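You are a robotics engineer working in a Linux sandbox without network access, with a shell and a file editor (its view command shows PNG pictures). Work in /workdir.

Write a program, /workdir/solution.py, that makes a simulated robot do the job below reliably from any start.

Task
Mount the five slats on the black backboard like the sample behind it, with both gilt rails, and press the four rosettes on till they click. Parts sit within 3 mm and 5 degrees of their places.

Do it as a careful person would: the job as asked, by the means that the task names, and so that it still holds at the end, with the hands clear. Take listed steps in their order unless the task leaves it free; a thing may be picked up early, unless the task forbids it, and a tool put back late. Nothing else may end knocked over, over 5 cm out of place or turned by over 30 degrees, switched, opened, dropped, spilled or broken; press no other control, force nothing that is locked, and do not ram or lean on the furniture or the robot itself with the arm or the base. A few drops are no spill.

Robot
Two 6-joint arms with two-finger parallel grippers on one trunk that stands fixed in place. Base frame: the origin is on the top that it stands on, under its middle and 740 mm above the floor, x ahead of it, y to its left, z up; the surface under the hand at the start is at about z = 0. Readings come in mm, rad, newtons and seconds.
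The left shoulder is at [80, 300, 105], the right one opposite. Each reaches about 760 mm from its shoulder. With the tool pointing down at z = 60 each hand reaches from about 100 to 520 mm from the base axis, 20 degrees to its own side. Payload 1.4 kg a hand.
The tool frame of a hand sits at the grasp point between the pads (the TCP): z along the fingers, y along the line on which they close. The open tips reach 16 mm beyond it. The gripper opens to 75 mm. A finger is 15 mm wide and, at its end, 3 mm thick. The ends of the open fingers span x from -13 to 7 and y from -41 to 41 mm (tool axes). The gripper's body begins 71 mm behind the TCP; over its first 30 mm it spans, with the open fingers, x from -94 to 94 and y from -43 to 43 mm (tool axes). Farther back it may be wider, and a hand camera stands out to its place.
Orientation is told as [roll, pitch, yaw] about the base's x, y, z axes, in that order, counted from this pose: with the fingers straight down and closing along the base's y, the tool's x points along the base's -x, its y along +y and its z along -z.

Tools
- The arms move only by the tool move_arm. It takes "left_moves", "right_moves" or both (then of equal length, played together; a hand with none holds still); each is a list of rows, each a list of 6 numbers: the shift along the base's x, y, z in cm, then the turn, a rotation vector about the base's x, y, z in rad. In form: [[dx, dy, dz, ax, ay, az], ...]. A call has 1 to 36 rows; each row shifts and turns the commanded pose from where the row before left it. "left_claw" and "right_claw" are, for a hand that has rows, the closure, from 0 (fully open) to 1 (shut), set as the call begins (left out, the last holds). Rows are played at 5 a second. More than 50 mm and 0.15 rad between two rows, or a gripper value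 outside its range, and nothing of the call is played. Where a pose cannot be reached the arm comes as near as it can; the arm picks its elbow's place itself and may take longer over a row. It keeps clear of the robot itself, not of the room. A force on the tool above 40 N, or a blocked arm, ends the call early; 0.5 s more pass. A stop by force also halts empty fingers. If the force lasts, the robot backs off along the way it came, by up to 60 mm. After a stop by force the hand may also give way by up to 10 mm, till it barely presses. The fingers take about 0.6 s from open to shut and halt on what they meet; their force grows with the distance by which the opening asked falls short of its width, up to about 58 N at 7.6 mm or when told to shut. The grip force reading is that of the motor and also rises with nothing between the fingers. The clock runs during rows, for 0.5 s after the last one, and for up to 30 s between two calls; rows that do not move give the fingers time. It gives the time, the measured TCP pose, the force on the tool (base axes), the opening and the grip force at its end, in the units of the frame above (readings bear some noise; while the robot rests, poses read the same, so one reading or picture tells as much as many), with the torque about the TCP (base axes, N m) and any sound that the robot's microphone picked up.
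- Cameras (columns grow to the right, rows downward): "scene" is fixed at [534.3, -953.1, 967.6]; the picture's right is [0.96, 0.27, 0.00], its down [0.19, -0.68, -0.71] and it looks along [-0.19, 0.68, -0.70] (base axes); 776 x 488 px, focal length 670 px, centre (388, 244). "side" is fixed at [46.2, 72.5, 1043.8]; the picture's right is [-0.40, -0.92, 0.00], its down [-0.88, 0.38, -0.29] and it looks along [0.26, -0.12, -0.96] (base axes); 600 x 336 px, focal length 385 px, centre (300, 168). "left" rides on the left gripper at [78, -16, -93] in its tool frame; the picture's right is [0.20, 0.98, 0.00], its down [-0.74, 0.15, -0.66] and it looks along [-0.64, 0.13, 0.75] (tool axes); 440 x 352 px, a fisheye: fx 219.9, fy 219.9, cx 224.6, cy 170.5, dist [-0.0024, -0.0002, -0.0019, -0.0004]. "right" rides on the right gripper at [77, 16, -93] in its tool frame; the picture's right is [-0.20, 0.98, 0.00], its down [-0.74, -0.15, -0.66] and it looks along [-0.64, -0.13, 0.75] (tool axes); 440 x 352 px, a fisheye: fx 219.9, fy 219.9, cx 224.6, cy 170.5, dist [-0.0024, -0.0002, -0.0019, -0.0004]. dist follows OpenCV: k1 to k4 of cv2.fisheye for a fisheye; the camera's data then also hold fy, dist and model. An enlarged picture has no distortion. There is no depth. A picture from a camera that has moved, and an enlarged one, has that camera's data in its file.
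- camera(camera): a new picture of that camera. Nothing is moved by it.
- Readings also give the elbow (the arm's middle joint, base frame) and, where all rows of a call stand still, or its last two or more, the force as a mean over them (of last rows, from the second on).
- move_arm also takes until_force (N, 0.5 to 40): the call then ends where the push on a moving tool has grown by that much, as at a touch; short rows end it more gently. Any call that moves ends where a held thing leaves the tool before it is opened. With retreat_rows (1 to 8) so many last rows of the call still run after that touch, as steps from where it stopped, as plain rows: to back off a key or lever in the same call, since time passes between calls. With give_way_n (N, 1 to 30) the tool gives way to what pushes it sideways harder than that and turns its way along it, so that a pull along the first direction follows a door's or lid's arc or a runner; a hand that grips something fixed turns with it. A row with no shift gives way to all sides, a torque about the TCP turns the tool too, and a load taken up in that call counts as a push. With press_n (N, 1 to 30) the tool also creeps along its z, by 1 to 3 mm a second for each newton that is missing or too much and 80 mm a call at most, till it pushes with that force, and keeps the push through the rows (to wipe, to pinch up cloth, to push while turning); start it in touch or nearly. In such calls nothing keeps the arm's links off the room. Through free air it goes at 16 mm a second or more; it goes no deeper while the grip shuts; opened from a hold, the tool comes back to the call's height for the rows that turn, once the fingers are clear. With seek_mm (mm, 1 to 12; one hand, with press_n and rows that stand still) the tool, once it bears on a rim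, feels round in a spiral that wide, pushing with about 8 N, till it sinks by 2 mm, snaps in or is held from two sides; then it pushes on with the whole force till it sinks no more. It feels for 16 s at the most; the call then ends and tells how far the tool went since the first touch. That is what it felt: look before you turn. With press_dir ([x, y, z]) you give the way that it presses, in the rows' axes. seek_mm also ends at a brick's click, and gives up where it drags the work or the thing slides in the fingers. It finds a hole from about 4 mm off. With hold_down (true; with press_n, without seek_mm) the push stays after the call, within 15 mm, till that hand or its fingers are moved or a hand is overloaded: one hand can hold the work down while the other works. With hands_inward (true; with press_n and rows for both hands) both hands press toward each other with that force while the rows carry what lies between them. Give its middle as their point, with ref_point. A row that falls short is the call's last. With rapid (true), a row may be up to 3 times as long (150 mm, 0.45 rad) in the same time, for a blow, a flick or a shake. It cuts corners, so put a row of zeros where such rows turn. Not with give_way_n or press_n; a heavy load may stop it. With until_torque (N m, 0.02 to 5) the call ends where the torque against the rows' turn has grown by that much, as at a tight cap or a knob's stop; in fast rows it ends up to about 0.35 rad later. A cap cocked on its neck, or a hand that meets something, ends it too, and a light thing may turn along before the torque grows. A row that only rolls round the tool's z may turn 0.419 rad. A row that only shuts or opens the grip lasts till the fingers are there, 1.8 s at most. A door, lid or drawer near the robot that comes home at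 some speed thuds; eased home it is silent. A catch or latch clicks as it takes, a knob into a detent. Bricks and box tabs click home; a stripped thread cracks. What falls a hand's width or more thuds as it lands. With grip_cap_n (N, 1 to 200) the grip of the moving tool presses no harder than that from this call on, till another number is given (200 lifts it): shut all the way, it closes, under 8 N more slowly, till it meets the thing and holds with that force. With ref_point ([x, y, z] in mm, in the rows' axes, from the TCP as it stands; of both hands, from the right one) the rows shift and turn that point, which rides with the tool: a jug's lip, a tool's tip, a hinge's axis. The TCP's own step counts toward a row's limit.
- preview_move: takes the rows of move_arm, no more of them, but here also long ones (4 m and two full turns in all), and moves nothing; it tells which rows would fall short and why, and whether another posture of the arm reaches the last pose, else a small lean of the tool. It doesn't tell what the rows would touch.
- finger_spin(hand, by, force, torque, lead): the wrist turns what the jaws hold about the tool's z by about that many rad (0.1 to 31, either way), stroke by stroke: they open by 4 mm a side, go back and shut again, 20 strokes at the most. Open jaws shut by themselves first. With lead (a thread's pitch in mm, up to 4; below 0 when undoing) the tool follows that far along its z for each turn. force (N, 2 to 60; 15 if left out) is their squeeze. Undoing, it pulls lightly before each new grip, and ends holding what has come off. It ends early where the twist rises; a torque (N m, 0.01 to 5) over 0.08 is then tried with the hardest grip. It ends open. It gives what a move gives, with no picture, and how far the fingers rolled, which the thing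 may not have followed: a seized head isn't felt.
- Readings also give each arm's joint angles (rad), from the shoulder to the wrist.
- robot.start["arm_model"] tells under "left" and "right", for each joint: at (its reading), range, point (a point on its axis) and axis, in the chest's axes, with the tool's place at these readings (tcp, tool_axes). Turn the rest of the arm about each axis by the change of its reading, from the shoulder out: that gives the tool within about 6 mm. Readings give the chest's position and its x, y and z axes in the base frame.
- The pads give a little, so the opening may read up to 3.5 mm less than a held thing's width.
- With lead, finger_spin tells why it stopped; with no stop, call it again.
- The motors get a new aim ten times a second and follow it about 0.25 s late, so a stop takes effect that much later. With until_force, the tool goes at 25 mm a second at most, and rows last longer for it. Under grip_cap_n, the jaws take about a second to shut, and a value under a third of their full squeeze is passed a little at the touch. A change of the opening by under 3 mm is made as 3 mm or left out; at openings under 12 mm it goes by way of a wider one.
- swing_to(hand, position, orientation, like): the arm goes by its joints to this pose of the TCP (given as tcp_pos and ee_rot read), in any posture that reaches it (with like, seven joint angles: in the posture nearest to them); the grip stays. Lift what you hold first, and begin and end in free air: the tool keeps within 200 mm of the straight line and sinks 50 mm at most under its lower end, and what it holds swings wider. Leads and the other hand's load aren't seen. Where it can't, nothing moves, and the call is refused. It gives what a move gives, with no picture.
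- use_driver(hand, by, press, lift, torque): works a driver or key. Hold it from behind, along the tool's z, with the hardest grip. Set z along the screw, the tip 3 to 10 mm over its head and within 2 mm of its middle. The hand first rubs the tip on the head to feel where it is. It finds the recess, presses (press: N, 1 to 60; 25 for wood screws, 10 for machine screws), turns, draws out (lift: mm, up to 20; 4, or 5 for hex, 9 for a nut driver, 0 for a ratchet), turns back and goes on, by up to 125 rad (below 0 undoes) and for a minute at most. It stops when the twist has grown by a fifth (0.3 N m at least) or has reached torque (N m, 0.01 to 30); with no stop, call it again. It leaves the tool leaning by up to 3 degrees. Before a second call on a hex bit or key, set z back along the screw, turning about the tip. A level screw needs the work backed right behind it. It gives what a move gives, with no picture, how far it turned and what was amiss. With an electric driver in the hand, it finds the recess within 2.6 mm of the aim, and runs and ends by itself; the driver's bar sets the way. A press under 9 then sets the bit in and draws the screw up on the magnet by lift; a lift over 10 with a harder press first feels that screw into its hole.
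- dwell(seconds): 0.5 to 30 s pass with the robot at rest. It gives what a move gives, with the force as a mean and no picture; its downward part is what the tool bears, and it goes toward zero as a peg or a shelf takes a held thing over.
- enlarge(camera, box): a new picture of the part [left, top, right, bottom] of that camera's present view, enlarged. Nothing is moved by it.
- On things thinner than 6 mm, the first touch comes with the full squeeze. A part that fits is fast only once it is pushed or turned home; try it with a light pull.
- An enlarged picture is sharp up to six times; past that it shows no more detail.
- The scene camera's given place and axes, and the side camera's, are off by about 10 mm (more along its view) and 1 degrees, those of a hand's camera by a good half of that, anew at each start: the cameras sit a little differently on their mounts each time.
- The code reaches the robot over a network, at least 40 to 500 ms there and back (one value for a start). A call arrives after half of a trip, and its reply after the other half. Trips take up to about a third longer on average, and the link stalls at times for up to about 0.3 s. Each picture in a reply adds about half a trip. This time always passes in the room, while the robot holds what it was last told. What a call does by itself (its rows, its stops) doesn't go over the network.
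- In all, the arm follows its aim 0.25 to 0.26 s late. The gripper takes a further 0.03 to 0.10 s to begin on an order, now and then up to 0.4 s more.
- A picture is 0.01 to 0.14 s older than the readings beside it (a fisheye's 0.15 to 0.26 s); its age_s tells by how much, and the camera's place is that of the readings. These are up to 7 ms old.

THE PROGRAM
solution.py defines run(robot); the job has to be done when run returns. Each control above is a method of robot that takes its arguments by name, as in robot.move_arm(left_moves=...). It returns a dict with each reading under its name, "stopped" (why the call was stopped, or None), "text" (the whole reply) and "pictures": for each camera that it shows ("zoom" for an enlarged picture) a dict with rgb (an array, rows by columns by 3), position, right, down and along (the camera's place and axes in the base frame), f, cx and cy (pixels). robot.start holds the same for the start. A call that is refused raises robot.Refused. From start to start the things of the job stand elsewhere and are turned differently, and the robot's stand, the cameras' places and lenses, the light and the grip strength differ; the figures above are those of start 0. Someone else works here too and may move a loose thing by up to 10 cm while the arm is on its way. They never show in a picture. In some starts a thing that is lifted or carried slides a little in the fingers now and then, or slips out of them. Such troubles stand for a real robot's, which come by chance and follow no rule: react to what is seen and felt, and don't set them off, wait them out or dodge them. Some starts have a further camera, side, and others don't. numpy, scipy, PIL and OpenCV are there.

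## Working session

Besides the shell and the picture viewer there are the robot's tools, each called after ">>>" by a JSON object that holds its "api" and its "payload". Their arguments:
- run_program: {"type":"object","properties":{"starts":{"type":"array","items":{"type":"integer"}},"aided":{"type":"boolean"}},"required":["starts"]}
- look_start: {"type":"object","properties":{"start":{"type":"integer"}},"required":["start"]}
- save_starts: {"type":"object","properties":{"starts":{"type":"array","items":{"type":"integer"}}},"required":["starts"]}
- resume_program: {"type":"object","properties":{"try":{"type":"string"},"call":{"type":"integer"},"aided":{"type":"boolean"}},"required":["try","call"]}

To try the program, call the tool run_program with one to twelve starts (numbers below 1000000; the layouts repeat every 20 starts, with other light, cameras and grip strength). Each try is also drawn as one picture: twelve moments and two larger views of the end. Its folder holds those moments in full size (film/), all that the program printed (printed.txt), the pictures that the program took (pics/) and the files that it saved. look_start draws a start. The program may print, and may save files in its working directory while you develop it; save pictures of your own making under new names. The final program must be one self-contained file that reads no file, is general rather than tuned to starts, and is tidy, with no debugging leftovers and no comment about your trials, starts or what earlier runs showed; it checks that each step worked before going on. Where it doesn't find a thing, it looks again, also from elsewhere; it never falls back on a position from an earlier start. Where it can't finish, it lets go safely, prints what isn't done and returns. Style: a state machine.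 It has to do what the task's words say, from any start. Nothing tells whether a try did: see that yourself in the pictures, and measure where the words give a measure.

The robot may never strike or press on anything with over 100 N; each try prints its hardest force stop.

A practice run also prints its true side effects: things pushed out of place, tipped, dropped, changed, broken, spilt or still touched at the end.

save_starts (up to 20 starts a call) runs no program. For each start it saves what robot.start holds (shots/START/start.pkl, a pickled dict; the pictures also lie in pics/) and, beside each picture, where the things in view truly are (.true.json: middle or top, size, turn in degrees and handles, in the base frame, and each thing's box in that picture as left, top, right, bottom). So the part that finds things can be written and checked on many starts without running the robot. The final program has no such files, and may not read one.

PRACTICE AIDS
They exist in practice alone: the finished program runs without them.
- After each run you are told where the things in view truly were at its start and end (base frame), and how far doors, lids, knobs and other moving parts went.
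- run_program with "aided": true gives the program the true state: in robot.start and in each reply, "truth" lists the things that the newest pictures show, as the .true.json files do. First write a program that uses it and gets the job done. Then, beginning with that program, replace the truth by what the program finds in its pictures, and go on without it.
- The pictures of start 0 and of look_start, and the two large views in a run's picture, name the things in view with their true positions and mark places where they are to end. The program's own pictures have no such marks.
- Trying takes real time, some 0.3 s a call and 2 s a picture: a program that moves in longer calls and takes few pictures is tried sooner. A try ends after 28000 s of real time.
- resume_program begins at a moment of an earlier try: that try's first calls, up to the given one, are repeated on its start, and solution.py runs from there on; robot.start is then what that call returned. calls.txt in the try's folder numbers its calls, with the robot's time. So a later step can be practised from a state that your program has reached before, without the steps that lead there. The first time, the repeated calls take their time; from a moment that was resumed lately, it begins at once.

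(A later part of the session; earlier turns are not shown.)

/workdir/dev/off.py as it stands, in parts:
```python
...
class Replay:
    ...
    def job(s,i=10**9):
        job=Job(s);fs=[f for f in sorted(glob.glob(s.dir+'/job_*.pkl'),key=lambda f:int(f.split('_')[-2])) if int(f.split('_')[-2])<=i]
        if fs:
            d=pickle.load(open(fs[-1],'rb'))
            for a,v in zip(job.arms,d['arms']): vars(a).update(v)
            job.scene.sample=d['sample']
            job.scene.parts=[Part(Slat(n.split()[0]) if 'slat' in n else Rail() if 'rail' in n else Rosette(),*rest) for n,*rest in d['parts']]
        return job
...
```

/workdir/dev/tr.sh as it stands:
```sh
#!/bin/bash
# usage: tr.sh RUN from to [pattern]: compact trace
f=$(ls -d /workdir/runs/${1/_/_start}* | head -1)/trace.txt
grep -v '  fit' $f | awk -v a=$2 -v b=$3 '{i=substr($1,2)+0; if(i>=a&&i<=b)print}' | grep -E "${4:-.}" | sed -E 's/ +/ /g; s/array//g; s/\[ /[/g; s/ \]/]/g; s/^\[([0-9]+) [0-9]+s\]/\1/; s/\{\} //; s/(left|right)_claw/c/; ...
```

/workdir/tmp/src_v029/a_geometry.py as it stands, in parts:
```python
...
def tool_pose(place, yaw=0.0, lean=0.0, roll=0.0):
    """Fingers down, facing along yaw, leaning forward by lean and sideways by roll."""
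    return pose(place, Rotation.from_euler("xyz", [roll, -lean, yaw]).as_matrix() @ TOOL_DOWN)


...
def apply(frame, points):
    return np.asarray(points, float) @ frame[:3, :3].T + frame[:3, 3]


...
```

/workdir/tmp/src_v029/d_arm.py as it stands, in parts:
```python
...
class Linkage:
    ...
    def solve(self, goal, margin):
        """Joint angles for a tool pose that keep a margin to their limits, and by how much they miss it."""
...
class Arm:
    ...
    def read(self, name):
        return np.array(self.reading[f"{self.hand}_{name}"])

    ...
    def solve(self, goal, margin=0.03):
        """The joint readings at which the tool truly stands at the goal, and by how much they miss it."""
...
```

View /workdir/runs/030_start1378/film.png

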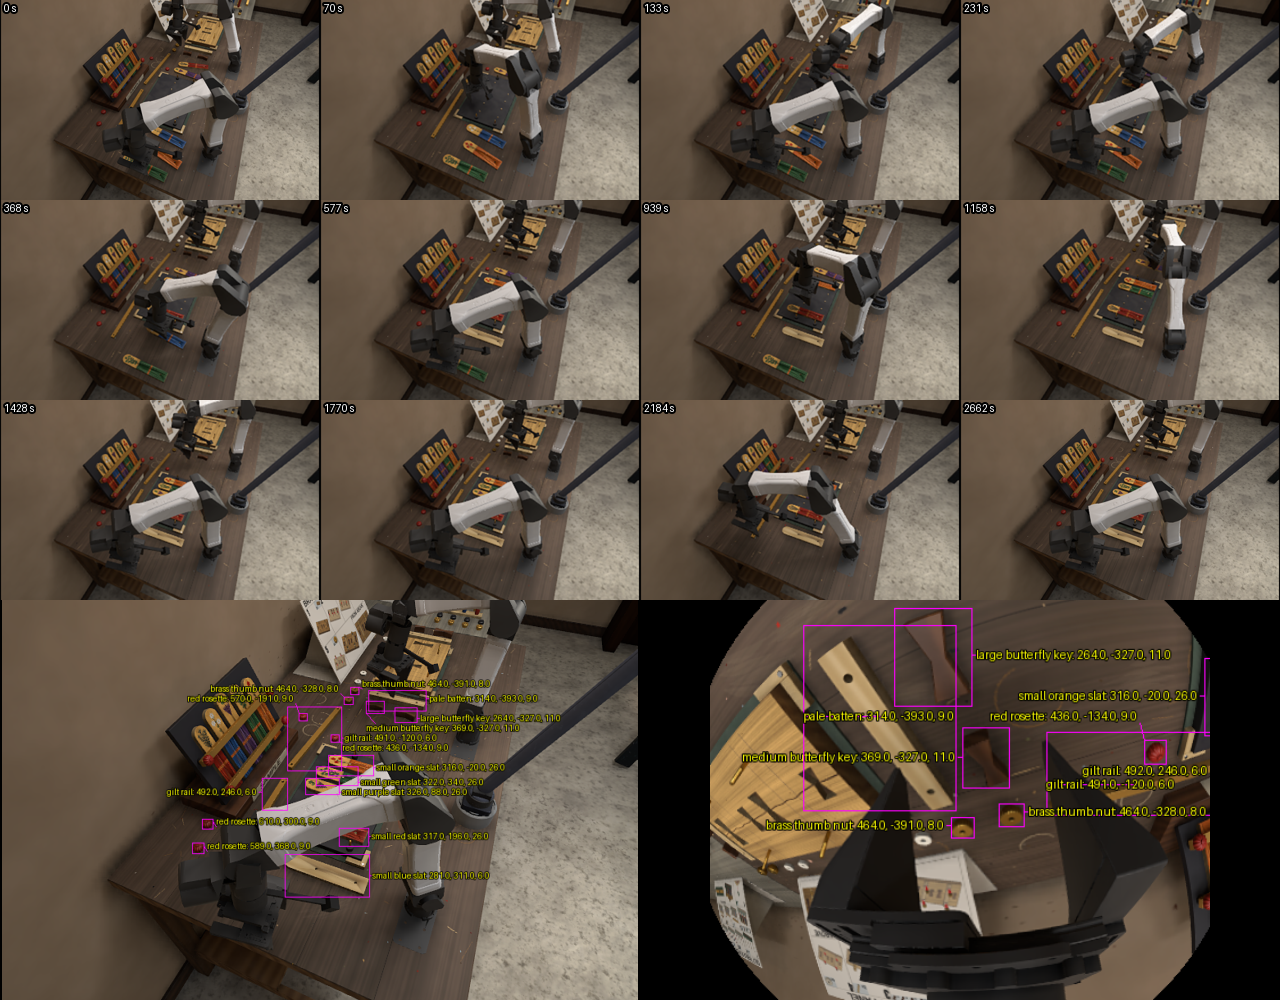

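```bash
cd /workdir && for d in runs/0{1,2,3}*_start*; do [ -f $d/trace.txt ] || continue; r=$(basename $d | sed 's/_start/_/'); awk -v r=$r '/\] GRASP/{n++; nm=$4" "$5} /held thing left/{print r, "lift#" n, nm, $5,$6, $0}' $d/trace.txt | sed -E 's/\[[0-9]+ [0-9]+s\] +mv//; s/stopped in (row [0-9]+).*/\1/' | cut -c1-140; done | grep -v '^02[78]' | tail -40; ls runs | wc -l; ls runs/030_start1378 | head -20; W=200 dev/tr.sh 030_1378 110 126
```

```text
021_230 lift#8 gilt rail 36 {}  l 36 {} [348.2, 163.4, 88.1] w 0.0 F None row 30
022_230 lift#5 green slat 6 {}  l 6 {} [281.4, 473.1, 85.4] w 0.0 F [1.15, 0.0, -1.13] row 6
022_453 lift#2 red slat 6 {}  l 6 {} [305.4, 0.8, 84.3] w 0.0 F [0.01, -0.53, -1.62] row 6
025_646 lift#3 orange slat 7 {}  r 7 {} [309.0, -32.4, 88.0] w 0.0 F [0.95, 1.06, -0.82] row 7
025_709 lift#6 purple slat 8 {}  r 8 {} [310.2, -148.5, 81.4] w 0.0 F [0.35, -0.16, -2.18] row 8
029_1063 lift#5 green slat 7 {}  l 7 {} [406.8, 367.4, 82.6] w 0.0 F [-0.42, -0.13, -1.88] row 7
029_1126 lift#1 red slat 7 {}  r 7 {} [263.0, -384.8, 81.1] w 0.0 F [-0.61, 0.06, -2.15] row 7
029_1147 lift#2 red slat 7 {}  l 7 {} [305.1, 2.3, 88.0] w 0.0 F [1.13, -0.65, -1.68] row 7
029_1147 lift#10 gilt rail 10 {}  l 10 {} [435.7, 350.6, 81.8] w 0.0 F None row 9
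029_1189 lift#2 red slat 7 {}  l 7 {} [300.1, -3.4, 86.8] w 0.0 F [1.49, -2.19, -1.34] row 7
030_1273 lift#8 gilt rail 10 {}  l 10 {} [484.3, 367.4, 59.5] w 0.0 F None row 6
030_1294 lift#2 orange slat 7 {}  l 7 {} [286.4, 284.5, 87.3] w 0.0 F [-0.37, -0.35, -1.97] row 7
030_1378 lift#4 blue slat 32 {}  l 32 {} [280.8, 227.5, 88.1] w 0.0 F None row 5
88
calls.txt
film
film.png
job_059_choose.pkl
job_073_choose.pkl
job_093_choose.pkl
job_110_choose.pkl
job_154_choose.pkl
job_199_choose.pkl
job_244_choose.pkl
job_289_choose.pkl
job_334_choose.pkl
job_352_choose.pkl
job_374_choose.pkl
job_418_choose.pkl
job_463_choose.pkl
job_508_choose.pkl
job_553_choose.pkl
job_598_choose.pkl
job_643_choose.pkl
110 register True 90 [1.0 0.7 -0.1] [0.2 0.1 0.0]
110 measure orange slat [-0.4 -108.6 19.7 -0.0 0.1 -0.0] d [-0.4 -0.6 -0.3 -0.0 0.1 -0.0] sup [97]
110 note orange slat SEATED
110 CHOOSE orange slat
110 plan blue slat ('left', 'pick', ([-43.0, 220.8, 18.5]), ([-6., -0., 0.]), 'to', ([0., 54., 20., 0., 0., 0.]), ([0., -0., 0.]), True, 3.7)
110 APPROACH blue slat
111 mv l 6 [300.7, -19.7, 88.7] w 47.9 F [0.4, -0.1, -1.5] 
112 mv l 36 {'c': 0.3} [254.4, 305.8, 51.7] w 51.1 F None 
113 mv l 5 {'c': 0.3} [254.4, 305.6, 51.7] w 51.1 F [0.8, -0.3, 0.0] 
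114 measure blue slat [-51.5 220.0 -0.3 -0. -0. -7.3] d [2.6 -1.7 -0.3 -0. -0. -1.3] sup [92]
114 note blue slat loose
114 GRASP blue slat
115 mv l 26 [256.5, 304.9, 16.2] w 51.1 F [0.1, 0.3, -0.1] 
116 measure blue slat [-51.3 219.0 0.1 -0.0 -0.0 -7.6] d [0.3 -0.9 0.4 -0.0 -0.0 -0.2] sup [89]
117 mv l 3 {'c': 1.0} [256.4, 304.9, 16.2] w 39.2 F [1.3, 0.0, 0.2] 
117 CARRY blue slat
118 mv l 7 [258.0, 304.9, 83.0] w 39.2 F [-0.3, -0.0, -1.7] 
119 mv l 32 [280.8, 227.5, 88.1] w 0.0 F None stopped in row 5 (left hand): the held thing left the tool; the commanded pose is now the measured one stopped in row 5 (left hand): the held thing left t
119 SEARCH blue slat
120 find blue slat None likeness=25
121 mv l 20 {'c': 0.0} [188.8, 145.4, 109.5] w 74.9 F [1.2, -0.3, 0.6] 
122 find blue slat None likeness=25
123 mv l 21 {'c': 0.0} [297.2, 157.4, 108.9] w 74.9 F [-1.1, 0.4, -0.7] 
124 find blue slat None likeness=25
125 mv l 20 {'c': 0.0} [203.8, 396.8, 103.2] w 74.9 F [-1.2, -0.4, -0.7] 
126 find blue slat None likeness=25
```

```bash
cd /workdir && sed -n 80,100p dev/hooks.py; cat dev/drop.py; ls runs/030_start1378/pics | sed -n 55,110p | tr '\n' ' '; cat tmp/m.py; cat dev/sum.sh | head -5; ls dev tmp | tr '\n' ' ' | cut -c1-1500
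```

```text
            for a, v in zip(job.arms, d['arms']): vars(a).update(v); a.set_opening(a.opening); a.reading = R.items[-1][2]
            job.scene.sample = d['sample']
            job.scene.parts = [Part(Slat(n.split()[0]) if 'slat' in n else Rail() if 'rail' in n else Rosette(), *rest) for n, *rest in d['parts']]
            for p in job.scene.parts: p.clicked = p.shape.pressed and p.seat is not None
            _pk.dump(pics, open('start.pkl', 'wb'))
            state = State.CHOOSE
            while state is not State.DONE: state = getattr(job, state.name.lower())()
        else:
            _pk.dump(dict(robot.start), open('start.pkl', 'wb')); Job(R).run()
    except Exception:
        _say(_tb.format_exc()); print(_tb.format_exc())
    finally:
        _pk.dump(R.items, open('log.pkl', 'wb'))
_RESUME = None
_travel = Job.travel; _dropped = set()
def _drop_travel(self, arm, goal, **o):
    part = arm.held
    if part and part not in _dropped and _DROP(part):
        _dropped.add(part)
        for other in self.arms:
            if other is not arm: self.park(other)
        self.rise(arm); share = _SHARE(part)
        if share:
            way, _ = Planner(self.arms, self.scene, part).carrying_way(arm, arm.grip, arm.tool, goal)
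            c = [arm.tool, *way, way_out(goal, self.scene)[-1]]
            steps = [s for leg in zip(c, c[1:]) for s in arm.between(*leg, 30.0)]
            arm.play(arm.rows_to(steps[:int(share * len(steps)) + 1], 45.0))
        _say('DROP', _p(arm.tool @ arm.grip))
        arm.set_opening(part.shape.width + 20); arm.set_opening(0.0)
        return False
    return _travel(self, arm, goal, **o)
Job.travel = _drop_travel
070_right.json 070_right.png 074_right.json 074_right.png 076_right.json 076_right.png 079_right.json 079_right.png 083_right.json 083_right.png 085_right.json 085_right.png 090_right.json 090_right.png 093_right.json 093_right.png 097_right.json 097_right.png 104_left.json 104_left.png 106_left.json 106_left.png 111_left.json 111_left.png 113_left.json 113_left.png 116_left.json 116_left.png 118_left.json 118_left.png 121_left.json 121_left.png 125_left.json 125_left.png 127_left.json 127_left.png 133_left.json 133_left.png 136_left.json 136_left.png 138_left.json 138_left.png 141_left.json 141_left.png 146_left.json 146_left.png 148_left.json 148_left.png 152_left.json 152_left.png 155_left.json 155_left.png 157_left.json 157_left.png 159_left.json 159_left.png import sys,cv2,numpy as np
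# usage: m.py out cols scale files...
out=sys.argv[1];cols=int(sys.argv[2]);sc=float(sys.argv[3]);g=[cv2.imread(f) for f in sys.argv[4:]]
g=[cv2.resize(i,None,fx=sc,fy=sc,interpolation=cv2.INTER_AREA if sc<1 else cv2.INTER_CUBIC) for i in g]
H=max(i.shape[0] for i in g);W=max(i.shape[1] for i in g);R=(len(g)+cols-1)//cols
o=np.zeros((R*H,cols*W,3),np.uint8)
for j,i in enumerate(g):
    i=i.copy();cv2.putText(i,sys.argv[4+j].split('/')[-1][:-4],(3,14),0,0.5,(0,255,255),1)
    o[j//cols*H:j//cols*H+i.shape[0],j%cols*W:j%cols*W+i.shape[1]]=i
cv2.imwrite(out,o)
#!/bin/bash
# usage: sum.sh RUN : one line per transfer
f=$(ls -d /workdir/runs/${1/_/_start}* | head -1)/trace.txt
python - $f <<'P'
import sys,re
dev: bench.py build.sh drop.py ed.py exp_base.py harvest.py hooks.py kin.py odd.sh off.py plans.sh shape.py stats.py sum.sh tr.sh vis0.py  tmp: a.png b.png b1.py b1a.txt b2.py b3.py b4.py b5.py b6.py bench bs.py c0.txt c1.txt cal1.pkl cal1.py cal2.pkl cal2.py case.py case2.py case3.py col.py d254.py dev_pose.py dk.py e.py e1.py e2.py e3.py e4.py e5.py f1.py f2.py f3.py f4.py f5.py fa.py fb.py first.pkl foot.png g1.py g2.py g3.py g4.py g5.py g6.py gx.py harvest.txt j1.py k1.py lay.py lm.py m.py m_scene_0.png m_scene_1.png m_scene_2.png m_scene_3.png m_scene_4.png m_side_0.png m_side_1.png m_side_2.png m_side_3.png m_side_4.png mont.py moved.py o.png ov ov.py p1.txt p2.txt plan.py r1.py r17 r2.py r3.py r4.py r5.py r6.py railbench.py raillogs.pkl railset.pkl railset.py railset2.py reach.py rest.py s1.py s2.py samp.py slides.py src_v019 src_v021 src_v024 src_v025 src_v029 src_v1 st1.txt st2.txt step.py stress.py t.py t1.pkl t1.py t2.py trace.txt v1.py wb.py wb2.py x1.py x1.txt x2.py x2.txt x3.py 
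```

```bash
cd /workdir && cat dev/off.py; sed -n 115,135p runs/030_start1378/calls.txt | cut -c1-120; P=runs/030_start1378/pics; python tmp/m.py tmp/o.png 3 1.0 $P/121_left.png $P/125_left.png $P/127_left.png $P/133_left.png $P/136_left.png $P/138_left.png; ls $P | sed -n 110,150p | grep png | tr '\n' ' '
```

```text
# offline helpers: rebuild views from a run's log
import pickle,glob,types,sys,time
for f in sorted(glob.glob('/workdir/src/[a-g]_*.py')): exec(open(f).read())
np.set_printoptions(precision=2,suppress=True,linewidth=220)
def rundir(run): return sorted(glob.glob('/workdir/runs/'+run.replace('_','_start')+'*'))[0]
class Replay:
    def __init__(s,run):
        s.dir=rundir(run);s.L=pickle.load(open(s.dir+'/log.pkl','rb'));s.start=pickle.load(open(s.dir+'/start.pkl','rb'));s.i=0
    def camera(s,camera): return s.L[s.i][2]
    def enlarge(s,camera,box): s.i+=1;return s.L[s.i][2]
    def job(s,i=10**9):
        job=Job(s);fs=[f for f in sorted(glob.glob(s.dir+'/job_*.pkl'),key=lambda f:int(f.split('_')[-2])) if int(f.split('_')[-2])<=i]
        if fs:
            d=pickle.load(open(fs[-1],'rb'))
            for a,v in zip(job.arms,d['arms']): vars(a).update(v)
            job.scene.sample=d['sample']
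            job.scene.parts=[Part(Slat(n.split()[0]) if 'slat' in n else Rail() if 'rail' in n else Rosette(),*rest) for n,*rest in d['parts']]
        return job
    def view(s,job,i):
        h=s.L[i][1]['camera'];a=job.arms[h=='right'];s.i=i
        a.reading=[r for n,k,r in s.L[:i] if h+'_tcp_pos' in r][-1]
        return View(a,job.scene)
def P(M): return None if M is None else np.r_[M[:3,3],np.degrees(Rotation.from_matrix(M[:3,:3]).as_euler('xyz'))]
def draw(p,pts,sc=2,gain=1.2):
    im=cv2.resize(np.clip(p.rgb*gain,0,255).astype('u1'),None,fx=sc,fy=sc,interpolation=cv2.INTER_CUBIC)
    for u in p.project(pts):
        if np.abs(u).max()<3000: cv2.circle(im,tuple(np.round(((u+.5)*sc-.5)*8).astype(int)),7,(0,255,255),-1,cv2.LINE_AA,3)
    return im
115 376.7 s move_arm
116 377.1 s camera
117 379.1 s move_arm
118 381.5 s move_arm
119 383.9 s move_arm
120 384.4 s camera
121 390.1 s move_arm
122 390.6 s camera
123 396.5 s move_arm
124 396.9 s camera
125 402.6 s move_arm
126 403.1 s camera
127 407.4 s move_arm
128 407.8 s camera
129 412.9 s move_arm
130 413.4 s camera
131 418.9 s move_arm
132 425.7 s move_arm
133 426.2 s camera
134 432.1 s move_arm
135 432.5 s camera
159_left.png 161_left.png 164_left.png 167_right.png 169_right.png 173_left.png 176_right.png 180_left.png 184_right.png 186_right.png 188_right.png 191_right.png 192_right.png 196_left.png 199_right.png 203_left.png 206_right.png 210_left.png 213_right.png 216_left.png 220_right.png 
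```

View /workdir/tmp/o.png

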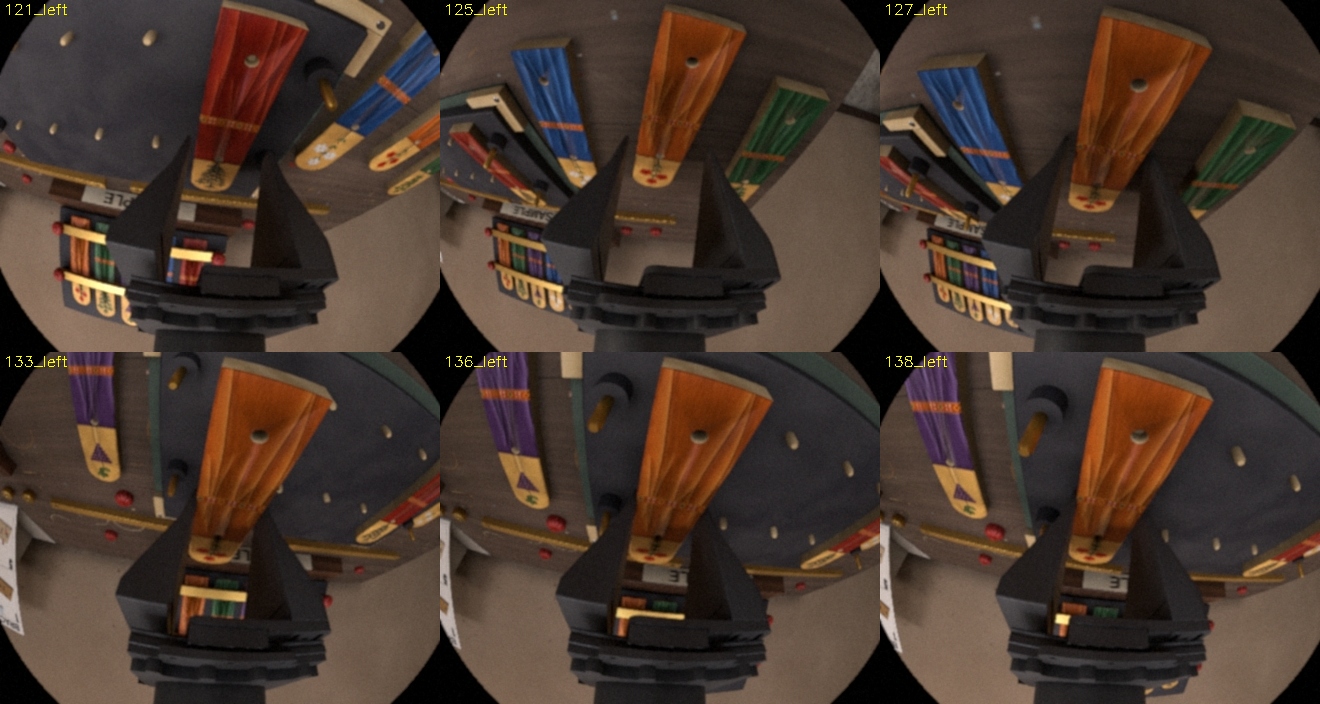

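```bash
cd /workdir && export OMP_NUM_THREADS=1 OPENBLAS_NUM_THREADS=1 && python - <<'E'
exec(open('dev/off.py').read())
R=Replay('030_1378')
ims=[]
for i in (120,122,126,128):
    n,k,r=R.L[i];h=k['camera'];ims.append(np.asarray(r['pictures'][h]['rgb']))
m=cv2.imread(sorted(glob.glob(R.dir+'/ov/15*_map.png'))[0])[...,::-1]
m=cv2.resize(m,(880,540))
o=np.vstack([np.hstack(ims[:2]),np.hstack(ims[2:]),m])
cv2.imwrite('tmp/o.png',o[...,::-1])
E
```

```text
(no output)
```

View /workdir/tmp/o.png

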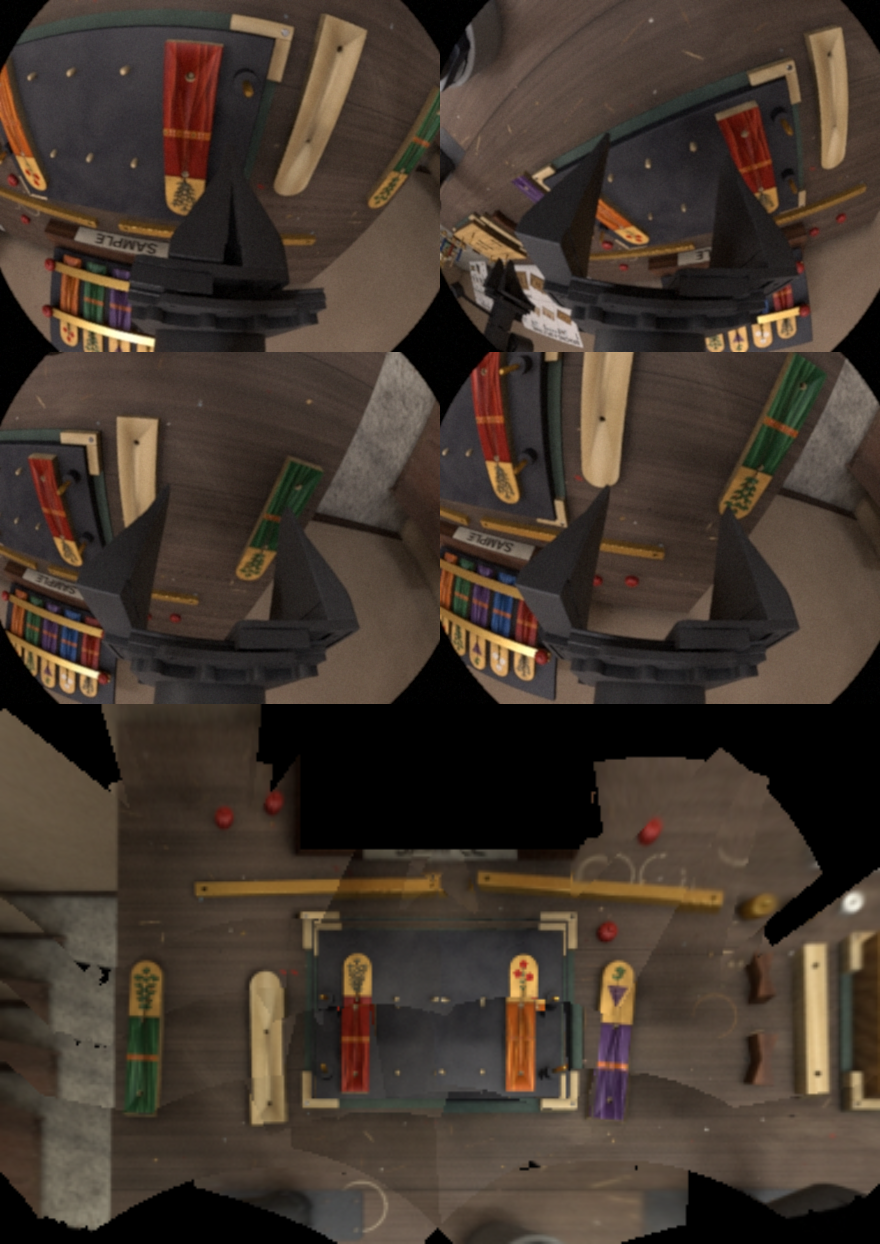

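```bash
cd /workdir && export OMP_NUM_THREADS=1 OPENBLAS_NUM_THREADS=1 && python - <<'E'
import glob,cv2,numpy as np
np.set_printoptions(precision=2,suppress=True,linewidth=200)
def at(m,x0,x1,y0,y1):
    m=m[::-1,::-1,::-1].astype(np.float32)
    p=m[int((x0+270)/3):int((x1+270)/3),int((y0+570)/3):int((y1+570)/3)]
    h=cv2.cvtColor(p,cv2.COLOR_RGB2HSV).reshape(-1,3);return h
def st(h): return ' '.join('%5.2f/%5.2f/%5.2f'%tuple(np.percentile(h[:,i],[10,50,90])) if i==1 else '%3d/%3d/%3d'%tuple(np.percentile(h[:,i],[10,50,90])) for i in range(3))
for d in sorted(glob.glob('runs/0[23][09]_start*')):
    fs=sorted(glob.glob(d+'/ov/*_map.png'))
    if not fs: continue
    m=cv2.imread(fs[0])
    b=at(m,-50,80,-505,-455);b=b[b[:,2]>np.percentile(b[:,2],60)]
    print(d[5:],'batten',st(b),' table',st(at(m,-190,-150,-200,200)),' t2',st(at(m,130,160,330,400)))
m=cv2.imread(sorted(glob.glob('runs/030_start1378/ov/15*_map.png'))[0])
print('slat',st(at(m,-100,60,210,238)))
print('head',st(at(m,50,90,95,120)))
for f in sorted(glob.glob('runs/028_start*/ov/*_map.png'))[-1:]: print(f)
E
python - <<'E'
import os;os.chdir('/workdir')
exec(open('dev/off.py').read())
R=Replay('030_1378');job=R.job(120)
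for a in job.arms:
    print(a.hand,a.linkage.limits, apply(a.base,a.linkage.points[0]))
mid=np.mean([apply(a.base,a.linkage.points[0]) for a in job.arms],axis=0)
for ahead in (180,220,260,300):
  for z in (130,170,220):
    o=[]
    for a in job.arms:
        t=tool_pose([mid[0]+ahead,mid[1]+a.side*10,z],0,0,-a.side*np.pi/2)
        q,miss=a.solve(t,0.08);o+=[t[:3,2].round(1),q,round(miss,1)]
    print(ahead,z,*o)
E
```

```text
020_start100 batten  37/ 38/ 40  0.36/ 0.40/ 0.42 240/245/254  table   0/  0/ 30  0.00/ 0.00/ 0.37   0/  0/105  t2  25/ 27/ 29  0.40/ 0.42/ 0.45  62/ 68/ 82
020_start124 batten  36/ 37/ 41  0.39/ 0.43/ 0.46 240/250/254  table   0/  0/ 29  0.00/ 0.00/ 0.37   0/  0/123  t2  28/ 30/ 32  0.31/ 0.32/ 0.35  75/ 80/ 87
020_start145 batten  35/ 36/ 36  0.41/ 0.44/ 0.45 188/195/205  table   0/  0/ 27  0.00/ 0.00/ 0.34   0/  0/104  t2  25/ 27/ 30  0.35/ 0.36/ 0.39  68/ 74/ 80
020_start189 batten  35/ 35/ 36  0.37/ 0.40/ 0.42 207/214/227  table   0/  0/ 25  0.00/ 0.00/ 0.26   0/  0/107  t2  25/ 27/ 30  0.26/ 0.28/ 0.31  63/ 68/ 75
020_start212 batten  40/ 41/ 41  0.33/ 0.36/ 0.38 180/184/195  table   0/  0/ 30  0.00/ 0.00/ 0.24   0/  0/ 87  t2  28/ 31/ 34  0.26/ 0.29/ 0.33  48/ 52/ 59
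029_start1000 batten  37/ 37/ 38  0.37/ 0.40/ 0.42 187/193/204  table   0/  0/ 28  0.00/ 0.00/ 0.31   0/  0/101  t2  26/ 28/ 30  0.33/ 0.34/ 0.37  59/ 64/ 71
029_start1021 batten  36/ 36/ 37  0.39/ 0.41/ 0.43 178/187/198  table   0/  0/ 28  0.00/ 0.00/ 0.29   0/  0/ 96  t2  25/ 28/ 30  0.33/ 0.34/ 0.37  57/ 62/ 68
029_start1042 batten  36/ 37/ 38  0.35/ 0.38/ 0.41 200/213/228  table   0/  0/ 30  0.00/ 0.00/ 0.27   0/  0/157  t2  26/ 28/ 31  0.32/ 0.34/ 0.36  67/ 73/ 79
029_start1063 batten  38/ 40/ 42  0.33/ 0.37/ 0.40 207/218/229  table   0/  0/ 29  0.00/ 0.00/ 0.32   0/  0/123  t2  27/ 92/117  0.34/ 0.41/ 0.50  45/ 66/ 78
029_start1084 batten  35/ 36/ 36  0.39/ 0.41/ 0.44 199/215/229  table   0/  0/ 28  0.00/ 0.00/ 0.32   0/  0/102  t2  26/ 28/ 31  0.32/ 0.33/ 0.35  69/ 74/ 82
029_start1105 batten  38/ 39/ 40  0.34/ 0.37/ 0.40 210/225/238  table   0/  0/ 27  0.00/ 0.00/ 0.30   0/  0/111  t2  26/ 28/ 31  0.32/ 0.34/ 0.36  70/ 76/ 82
029_start1126 batten  37/ 37/ 38  0.38/ 0.40/ 0.43 199/206/220  table   0/  0/ 28  0.00/ 0.00/ 0.27   0/  0/ 92  t2  27/ 30/ 33  0.29/ 0.31/ 0.33  61/ 65/ 71
029_start1147 batten  37/ 39/ 40  0.26/ 0.29/ 0.32 158/170/181  table   0/  0/ 22  0.00/ 0.00/ 0.18   0/  0/ 82  t2  26/ 28/ 31  0.34/ 0.36/ 0.38  47/ 52/ 62
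029_start1168 batten  36/ 37/ 38  0.39/ 0.41/ 0.43 206/213/224  table   0/  0/ 27  0.00/ 0.00/ 0.31   0/  0/ 89  t2  25/ 27/ 30  0.33/ 0.34/ 0.39  57/ 64/ 72
029_start1189 batten  36/ 37/ 38  0.31/ 0.34/ 0.36 226/235/244  table   0/  0/ 26  0.00/ 0.00/ 0.32   0/  0/110  t2  25/ 27/ 30  0.33/ 0.35/ 0.37  72/ 79/ 87
030_start1210 batten  37/ 37/ 38  0.34/ 0.37/ 0.38 187/192/203  table   0/  0/ 27  0.00/ 0.00/ 0.33   0/  0/ 99  t2  12/ 27/ 30  0.34/ 0.37/ 0.55  59/ 65/ 89
030_start1231 batten  37/ 38/ 40  0.37/ 0.39/ 0.41 207/233/247  table   0/  0/ 26  0.00/ 0.00/ 0.30   0/  0/ 56  t2  27/ 28/ 31  0.33/ 0.35/ 0.37  57/ 63/ 70
030_start1252 batten  37/ 38/ 39  0.25/ 0.28/ 0.30 204/209/222  table   0/  0/ 27  0.00/ 0.00/ 0.29   0/  0/ 99  t2  25/ 28/ 32  0.31/ 0.33/ 0.37  61/ 67/ 73
030_start1273 batten  40/ 42/ 43  0.27/ 0.30/ 0.33 187/197/207  table   0/  0/ 30  0.00/ 0.00/ 0.34   0/  0/ 82  t2  25/ 28/ 33  0.34/ 0.37/ 0.41  47/ 52/ 58
030_start1294 batten  36/ 36/ 37  0.38/ 0.41/ 0.43 219/228/239  table   0/  0/ 28  0.00/ 0.00/ 0.32   0/  0/100  t2  27/ 29/ 32  0.32/ 0.33/ 0.37  63/ 71/ 78
030_start1315 batten  40/ 41/ 42  0.30/ 0.33/ 0.36 166/172/181  table   0/  0/ 28  0.00/ 0.00/ 0.28   0/  0/ 79  t2  26/ 28/ 31  0.33/ 0.35/ 0.39  58/ 66/ 74
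030_start1336 batten  36/ 36/ 37  0.36/ 0.39/ 0.41 233/241/251  table   0/  0/ 30  0.00/ 0.00/ 0.27   0/  0/126  t2  24/ 28/ 31  0.33/ 0.35/ 0.38  57/ 62/ 67
030_start1357 batten  38/ 39/ 40  0.35/ 0.38/ 0.40 192/202/213  table   0/  0/ 34  0.00/ 0.00/ 0.29   0/  0/108  t2  25/ 28/ 32  0.29/ 0.31/ 0.33  71/ 76/ 81
030_start1378 batten  37/ 38/ 39  0.35/ 0.38/ 0.40 199/207/220  table   0/  0/ 28  0.00/ 0.00/ 0.31   0/  0/ 91  t2  25/ 28/ 31  0.34/ 0.36/ 0.40  46/ 51/ 57
030_start1399 batten  36/ 36/ 37  0.40/ 0.42/ 0.44 193/199/210  table   0/  0/ 28  0.00/ 0.00/ 0.33   0/  0/ 91  t2  26/ 28/ 31  0.33/ 0.35/ 0.38  60/ 65/ 71
slat  36/ 38/ 39  0.38/ 0.43/ 0.47 127/159/177
head  26/ 36/ 40  0.45/ 0.57/ 0.64  79/117/195
runs/028_start905/ov/967_map.png
left [[-2.58 -1.54  0.62 -1.54  0.03 -2.06]
 [ 3.02  2.06  3.05  1.54  3.11  2.06]] [-237.86  209.8    64.1 ]
right [[-2.58 -1.54  0.62 -1.54  0.03 -2.06]
 [ 3.02  2.06  3.05  1.54  3.11  2.06]] [-247.35 -381.79   64.1 ]
180 130 [ 0. -1. -0.] [ 0.5   0.24  2.75 -1.4   0.49  1.58] 0.0 [ 0.  1. -0.] [ 0.54  0.26  2.73 -1.45  0.56  1.56] 0.1
180 170 [ 0. -1. -0.] [ 0.5   0.02  2.7  -1.14  0.49  1.58] 0.0 [ 0.  1. -0.] [ 0.54  0.05  2.69 -1.19  0.56  1.56] 0.0
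180 220 [ 0. -1. -0.] [ 0.5  -0.17  2.6  -0.85  0.49  1.58] 0.0 [ 0.  1. -0.] [ 0.54 -0.15  2.59 -0.9   0.56  1.56] 0.0
220 130 [ 0. -1. -0.] [ 0.43  0.32  2.61 -1.34  0.42  1.58] 0.0 [ 0.  1. -0.] [ 0.47  0.35  2.58 -1.39  0.49  1.57] 0.0
220 170 [ 0. -1. -0.] [ 0.43  0.14  2.56 -1.13  0.42  1.58] 0.0 [ 0.  1. -0.] [ 0.47  0.17  2.55 -1.18  0.49  1.57] 0.0
220 220 [ 0. -1. -0.] [ 0.43 -0.03  2.47 -0.86  0.42  1.58] 0.0 [ 0.  1. -0.] [ 0.47 -0.01  2.46 -0.92  0.49  1.57] 0.0
260 130 [ 0. -1. -0.] [ 0.38  0.41  2.45 -1.27  0.37  1.57] 0.0 [ 0.  1. -0.] [ 0.42  0.43  2.43 -1.32  0.44  1.57] 0.0
260 170 [ 0. -1. -0.] [ 0.38  0.26  2.41 -1.09  0.37  1.57] 0.0 [ 0.  1. -0.] [ 0.42  0.28  2.4  -1.14  0.44  1.57] 0.0
260 220 [ 0. -1. -0.] [ 0.38  0.11  2.33 -0.86  0.37  1.57] 0.0 [ 0.  1. -0.] [ 0.41  0.13  2.32 -0.91  0.44  1.57] 0.0
300 130 [ 0. -1. -0.] [ 0.34  0.5   2.28 -1.2   0.33  1.57] 0.0 [ 0.  1. -0.] [ 0.37  0.52  2.26 -1.25  0.39  1.57] 0.0
300 170 [ 0. -1. -0.] [ 0.34  0.37  2.25 -1.03  0.33  1.57] 0.0 [ 0.  1. -0.] [ 0.37  0.39  2.23 -1.09  0.39  1.57] 0.0
300 220 [ 0. -1. -0.] [ 0.34  0.23  2.17 -0.83  0.33  1.57] 0.0 [ 0.  1. -0.] [ 0.37  0.25  2.16 -0.89  0.39  1.57] 0.0
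```

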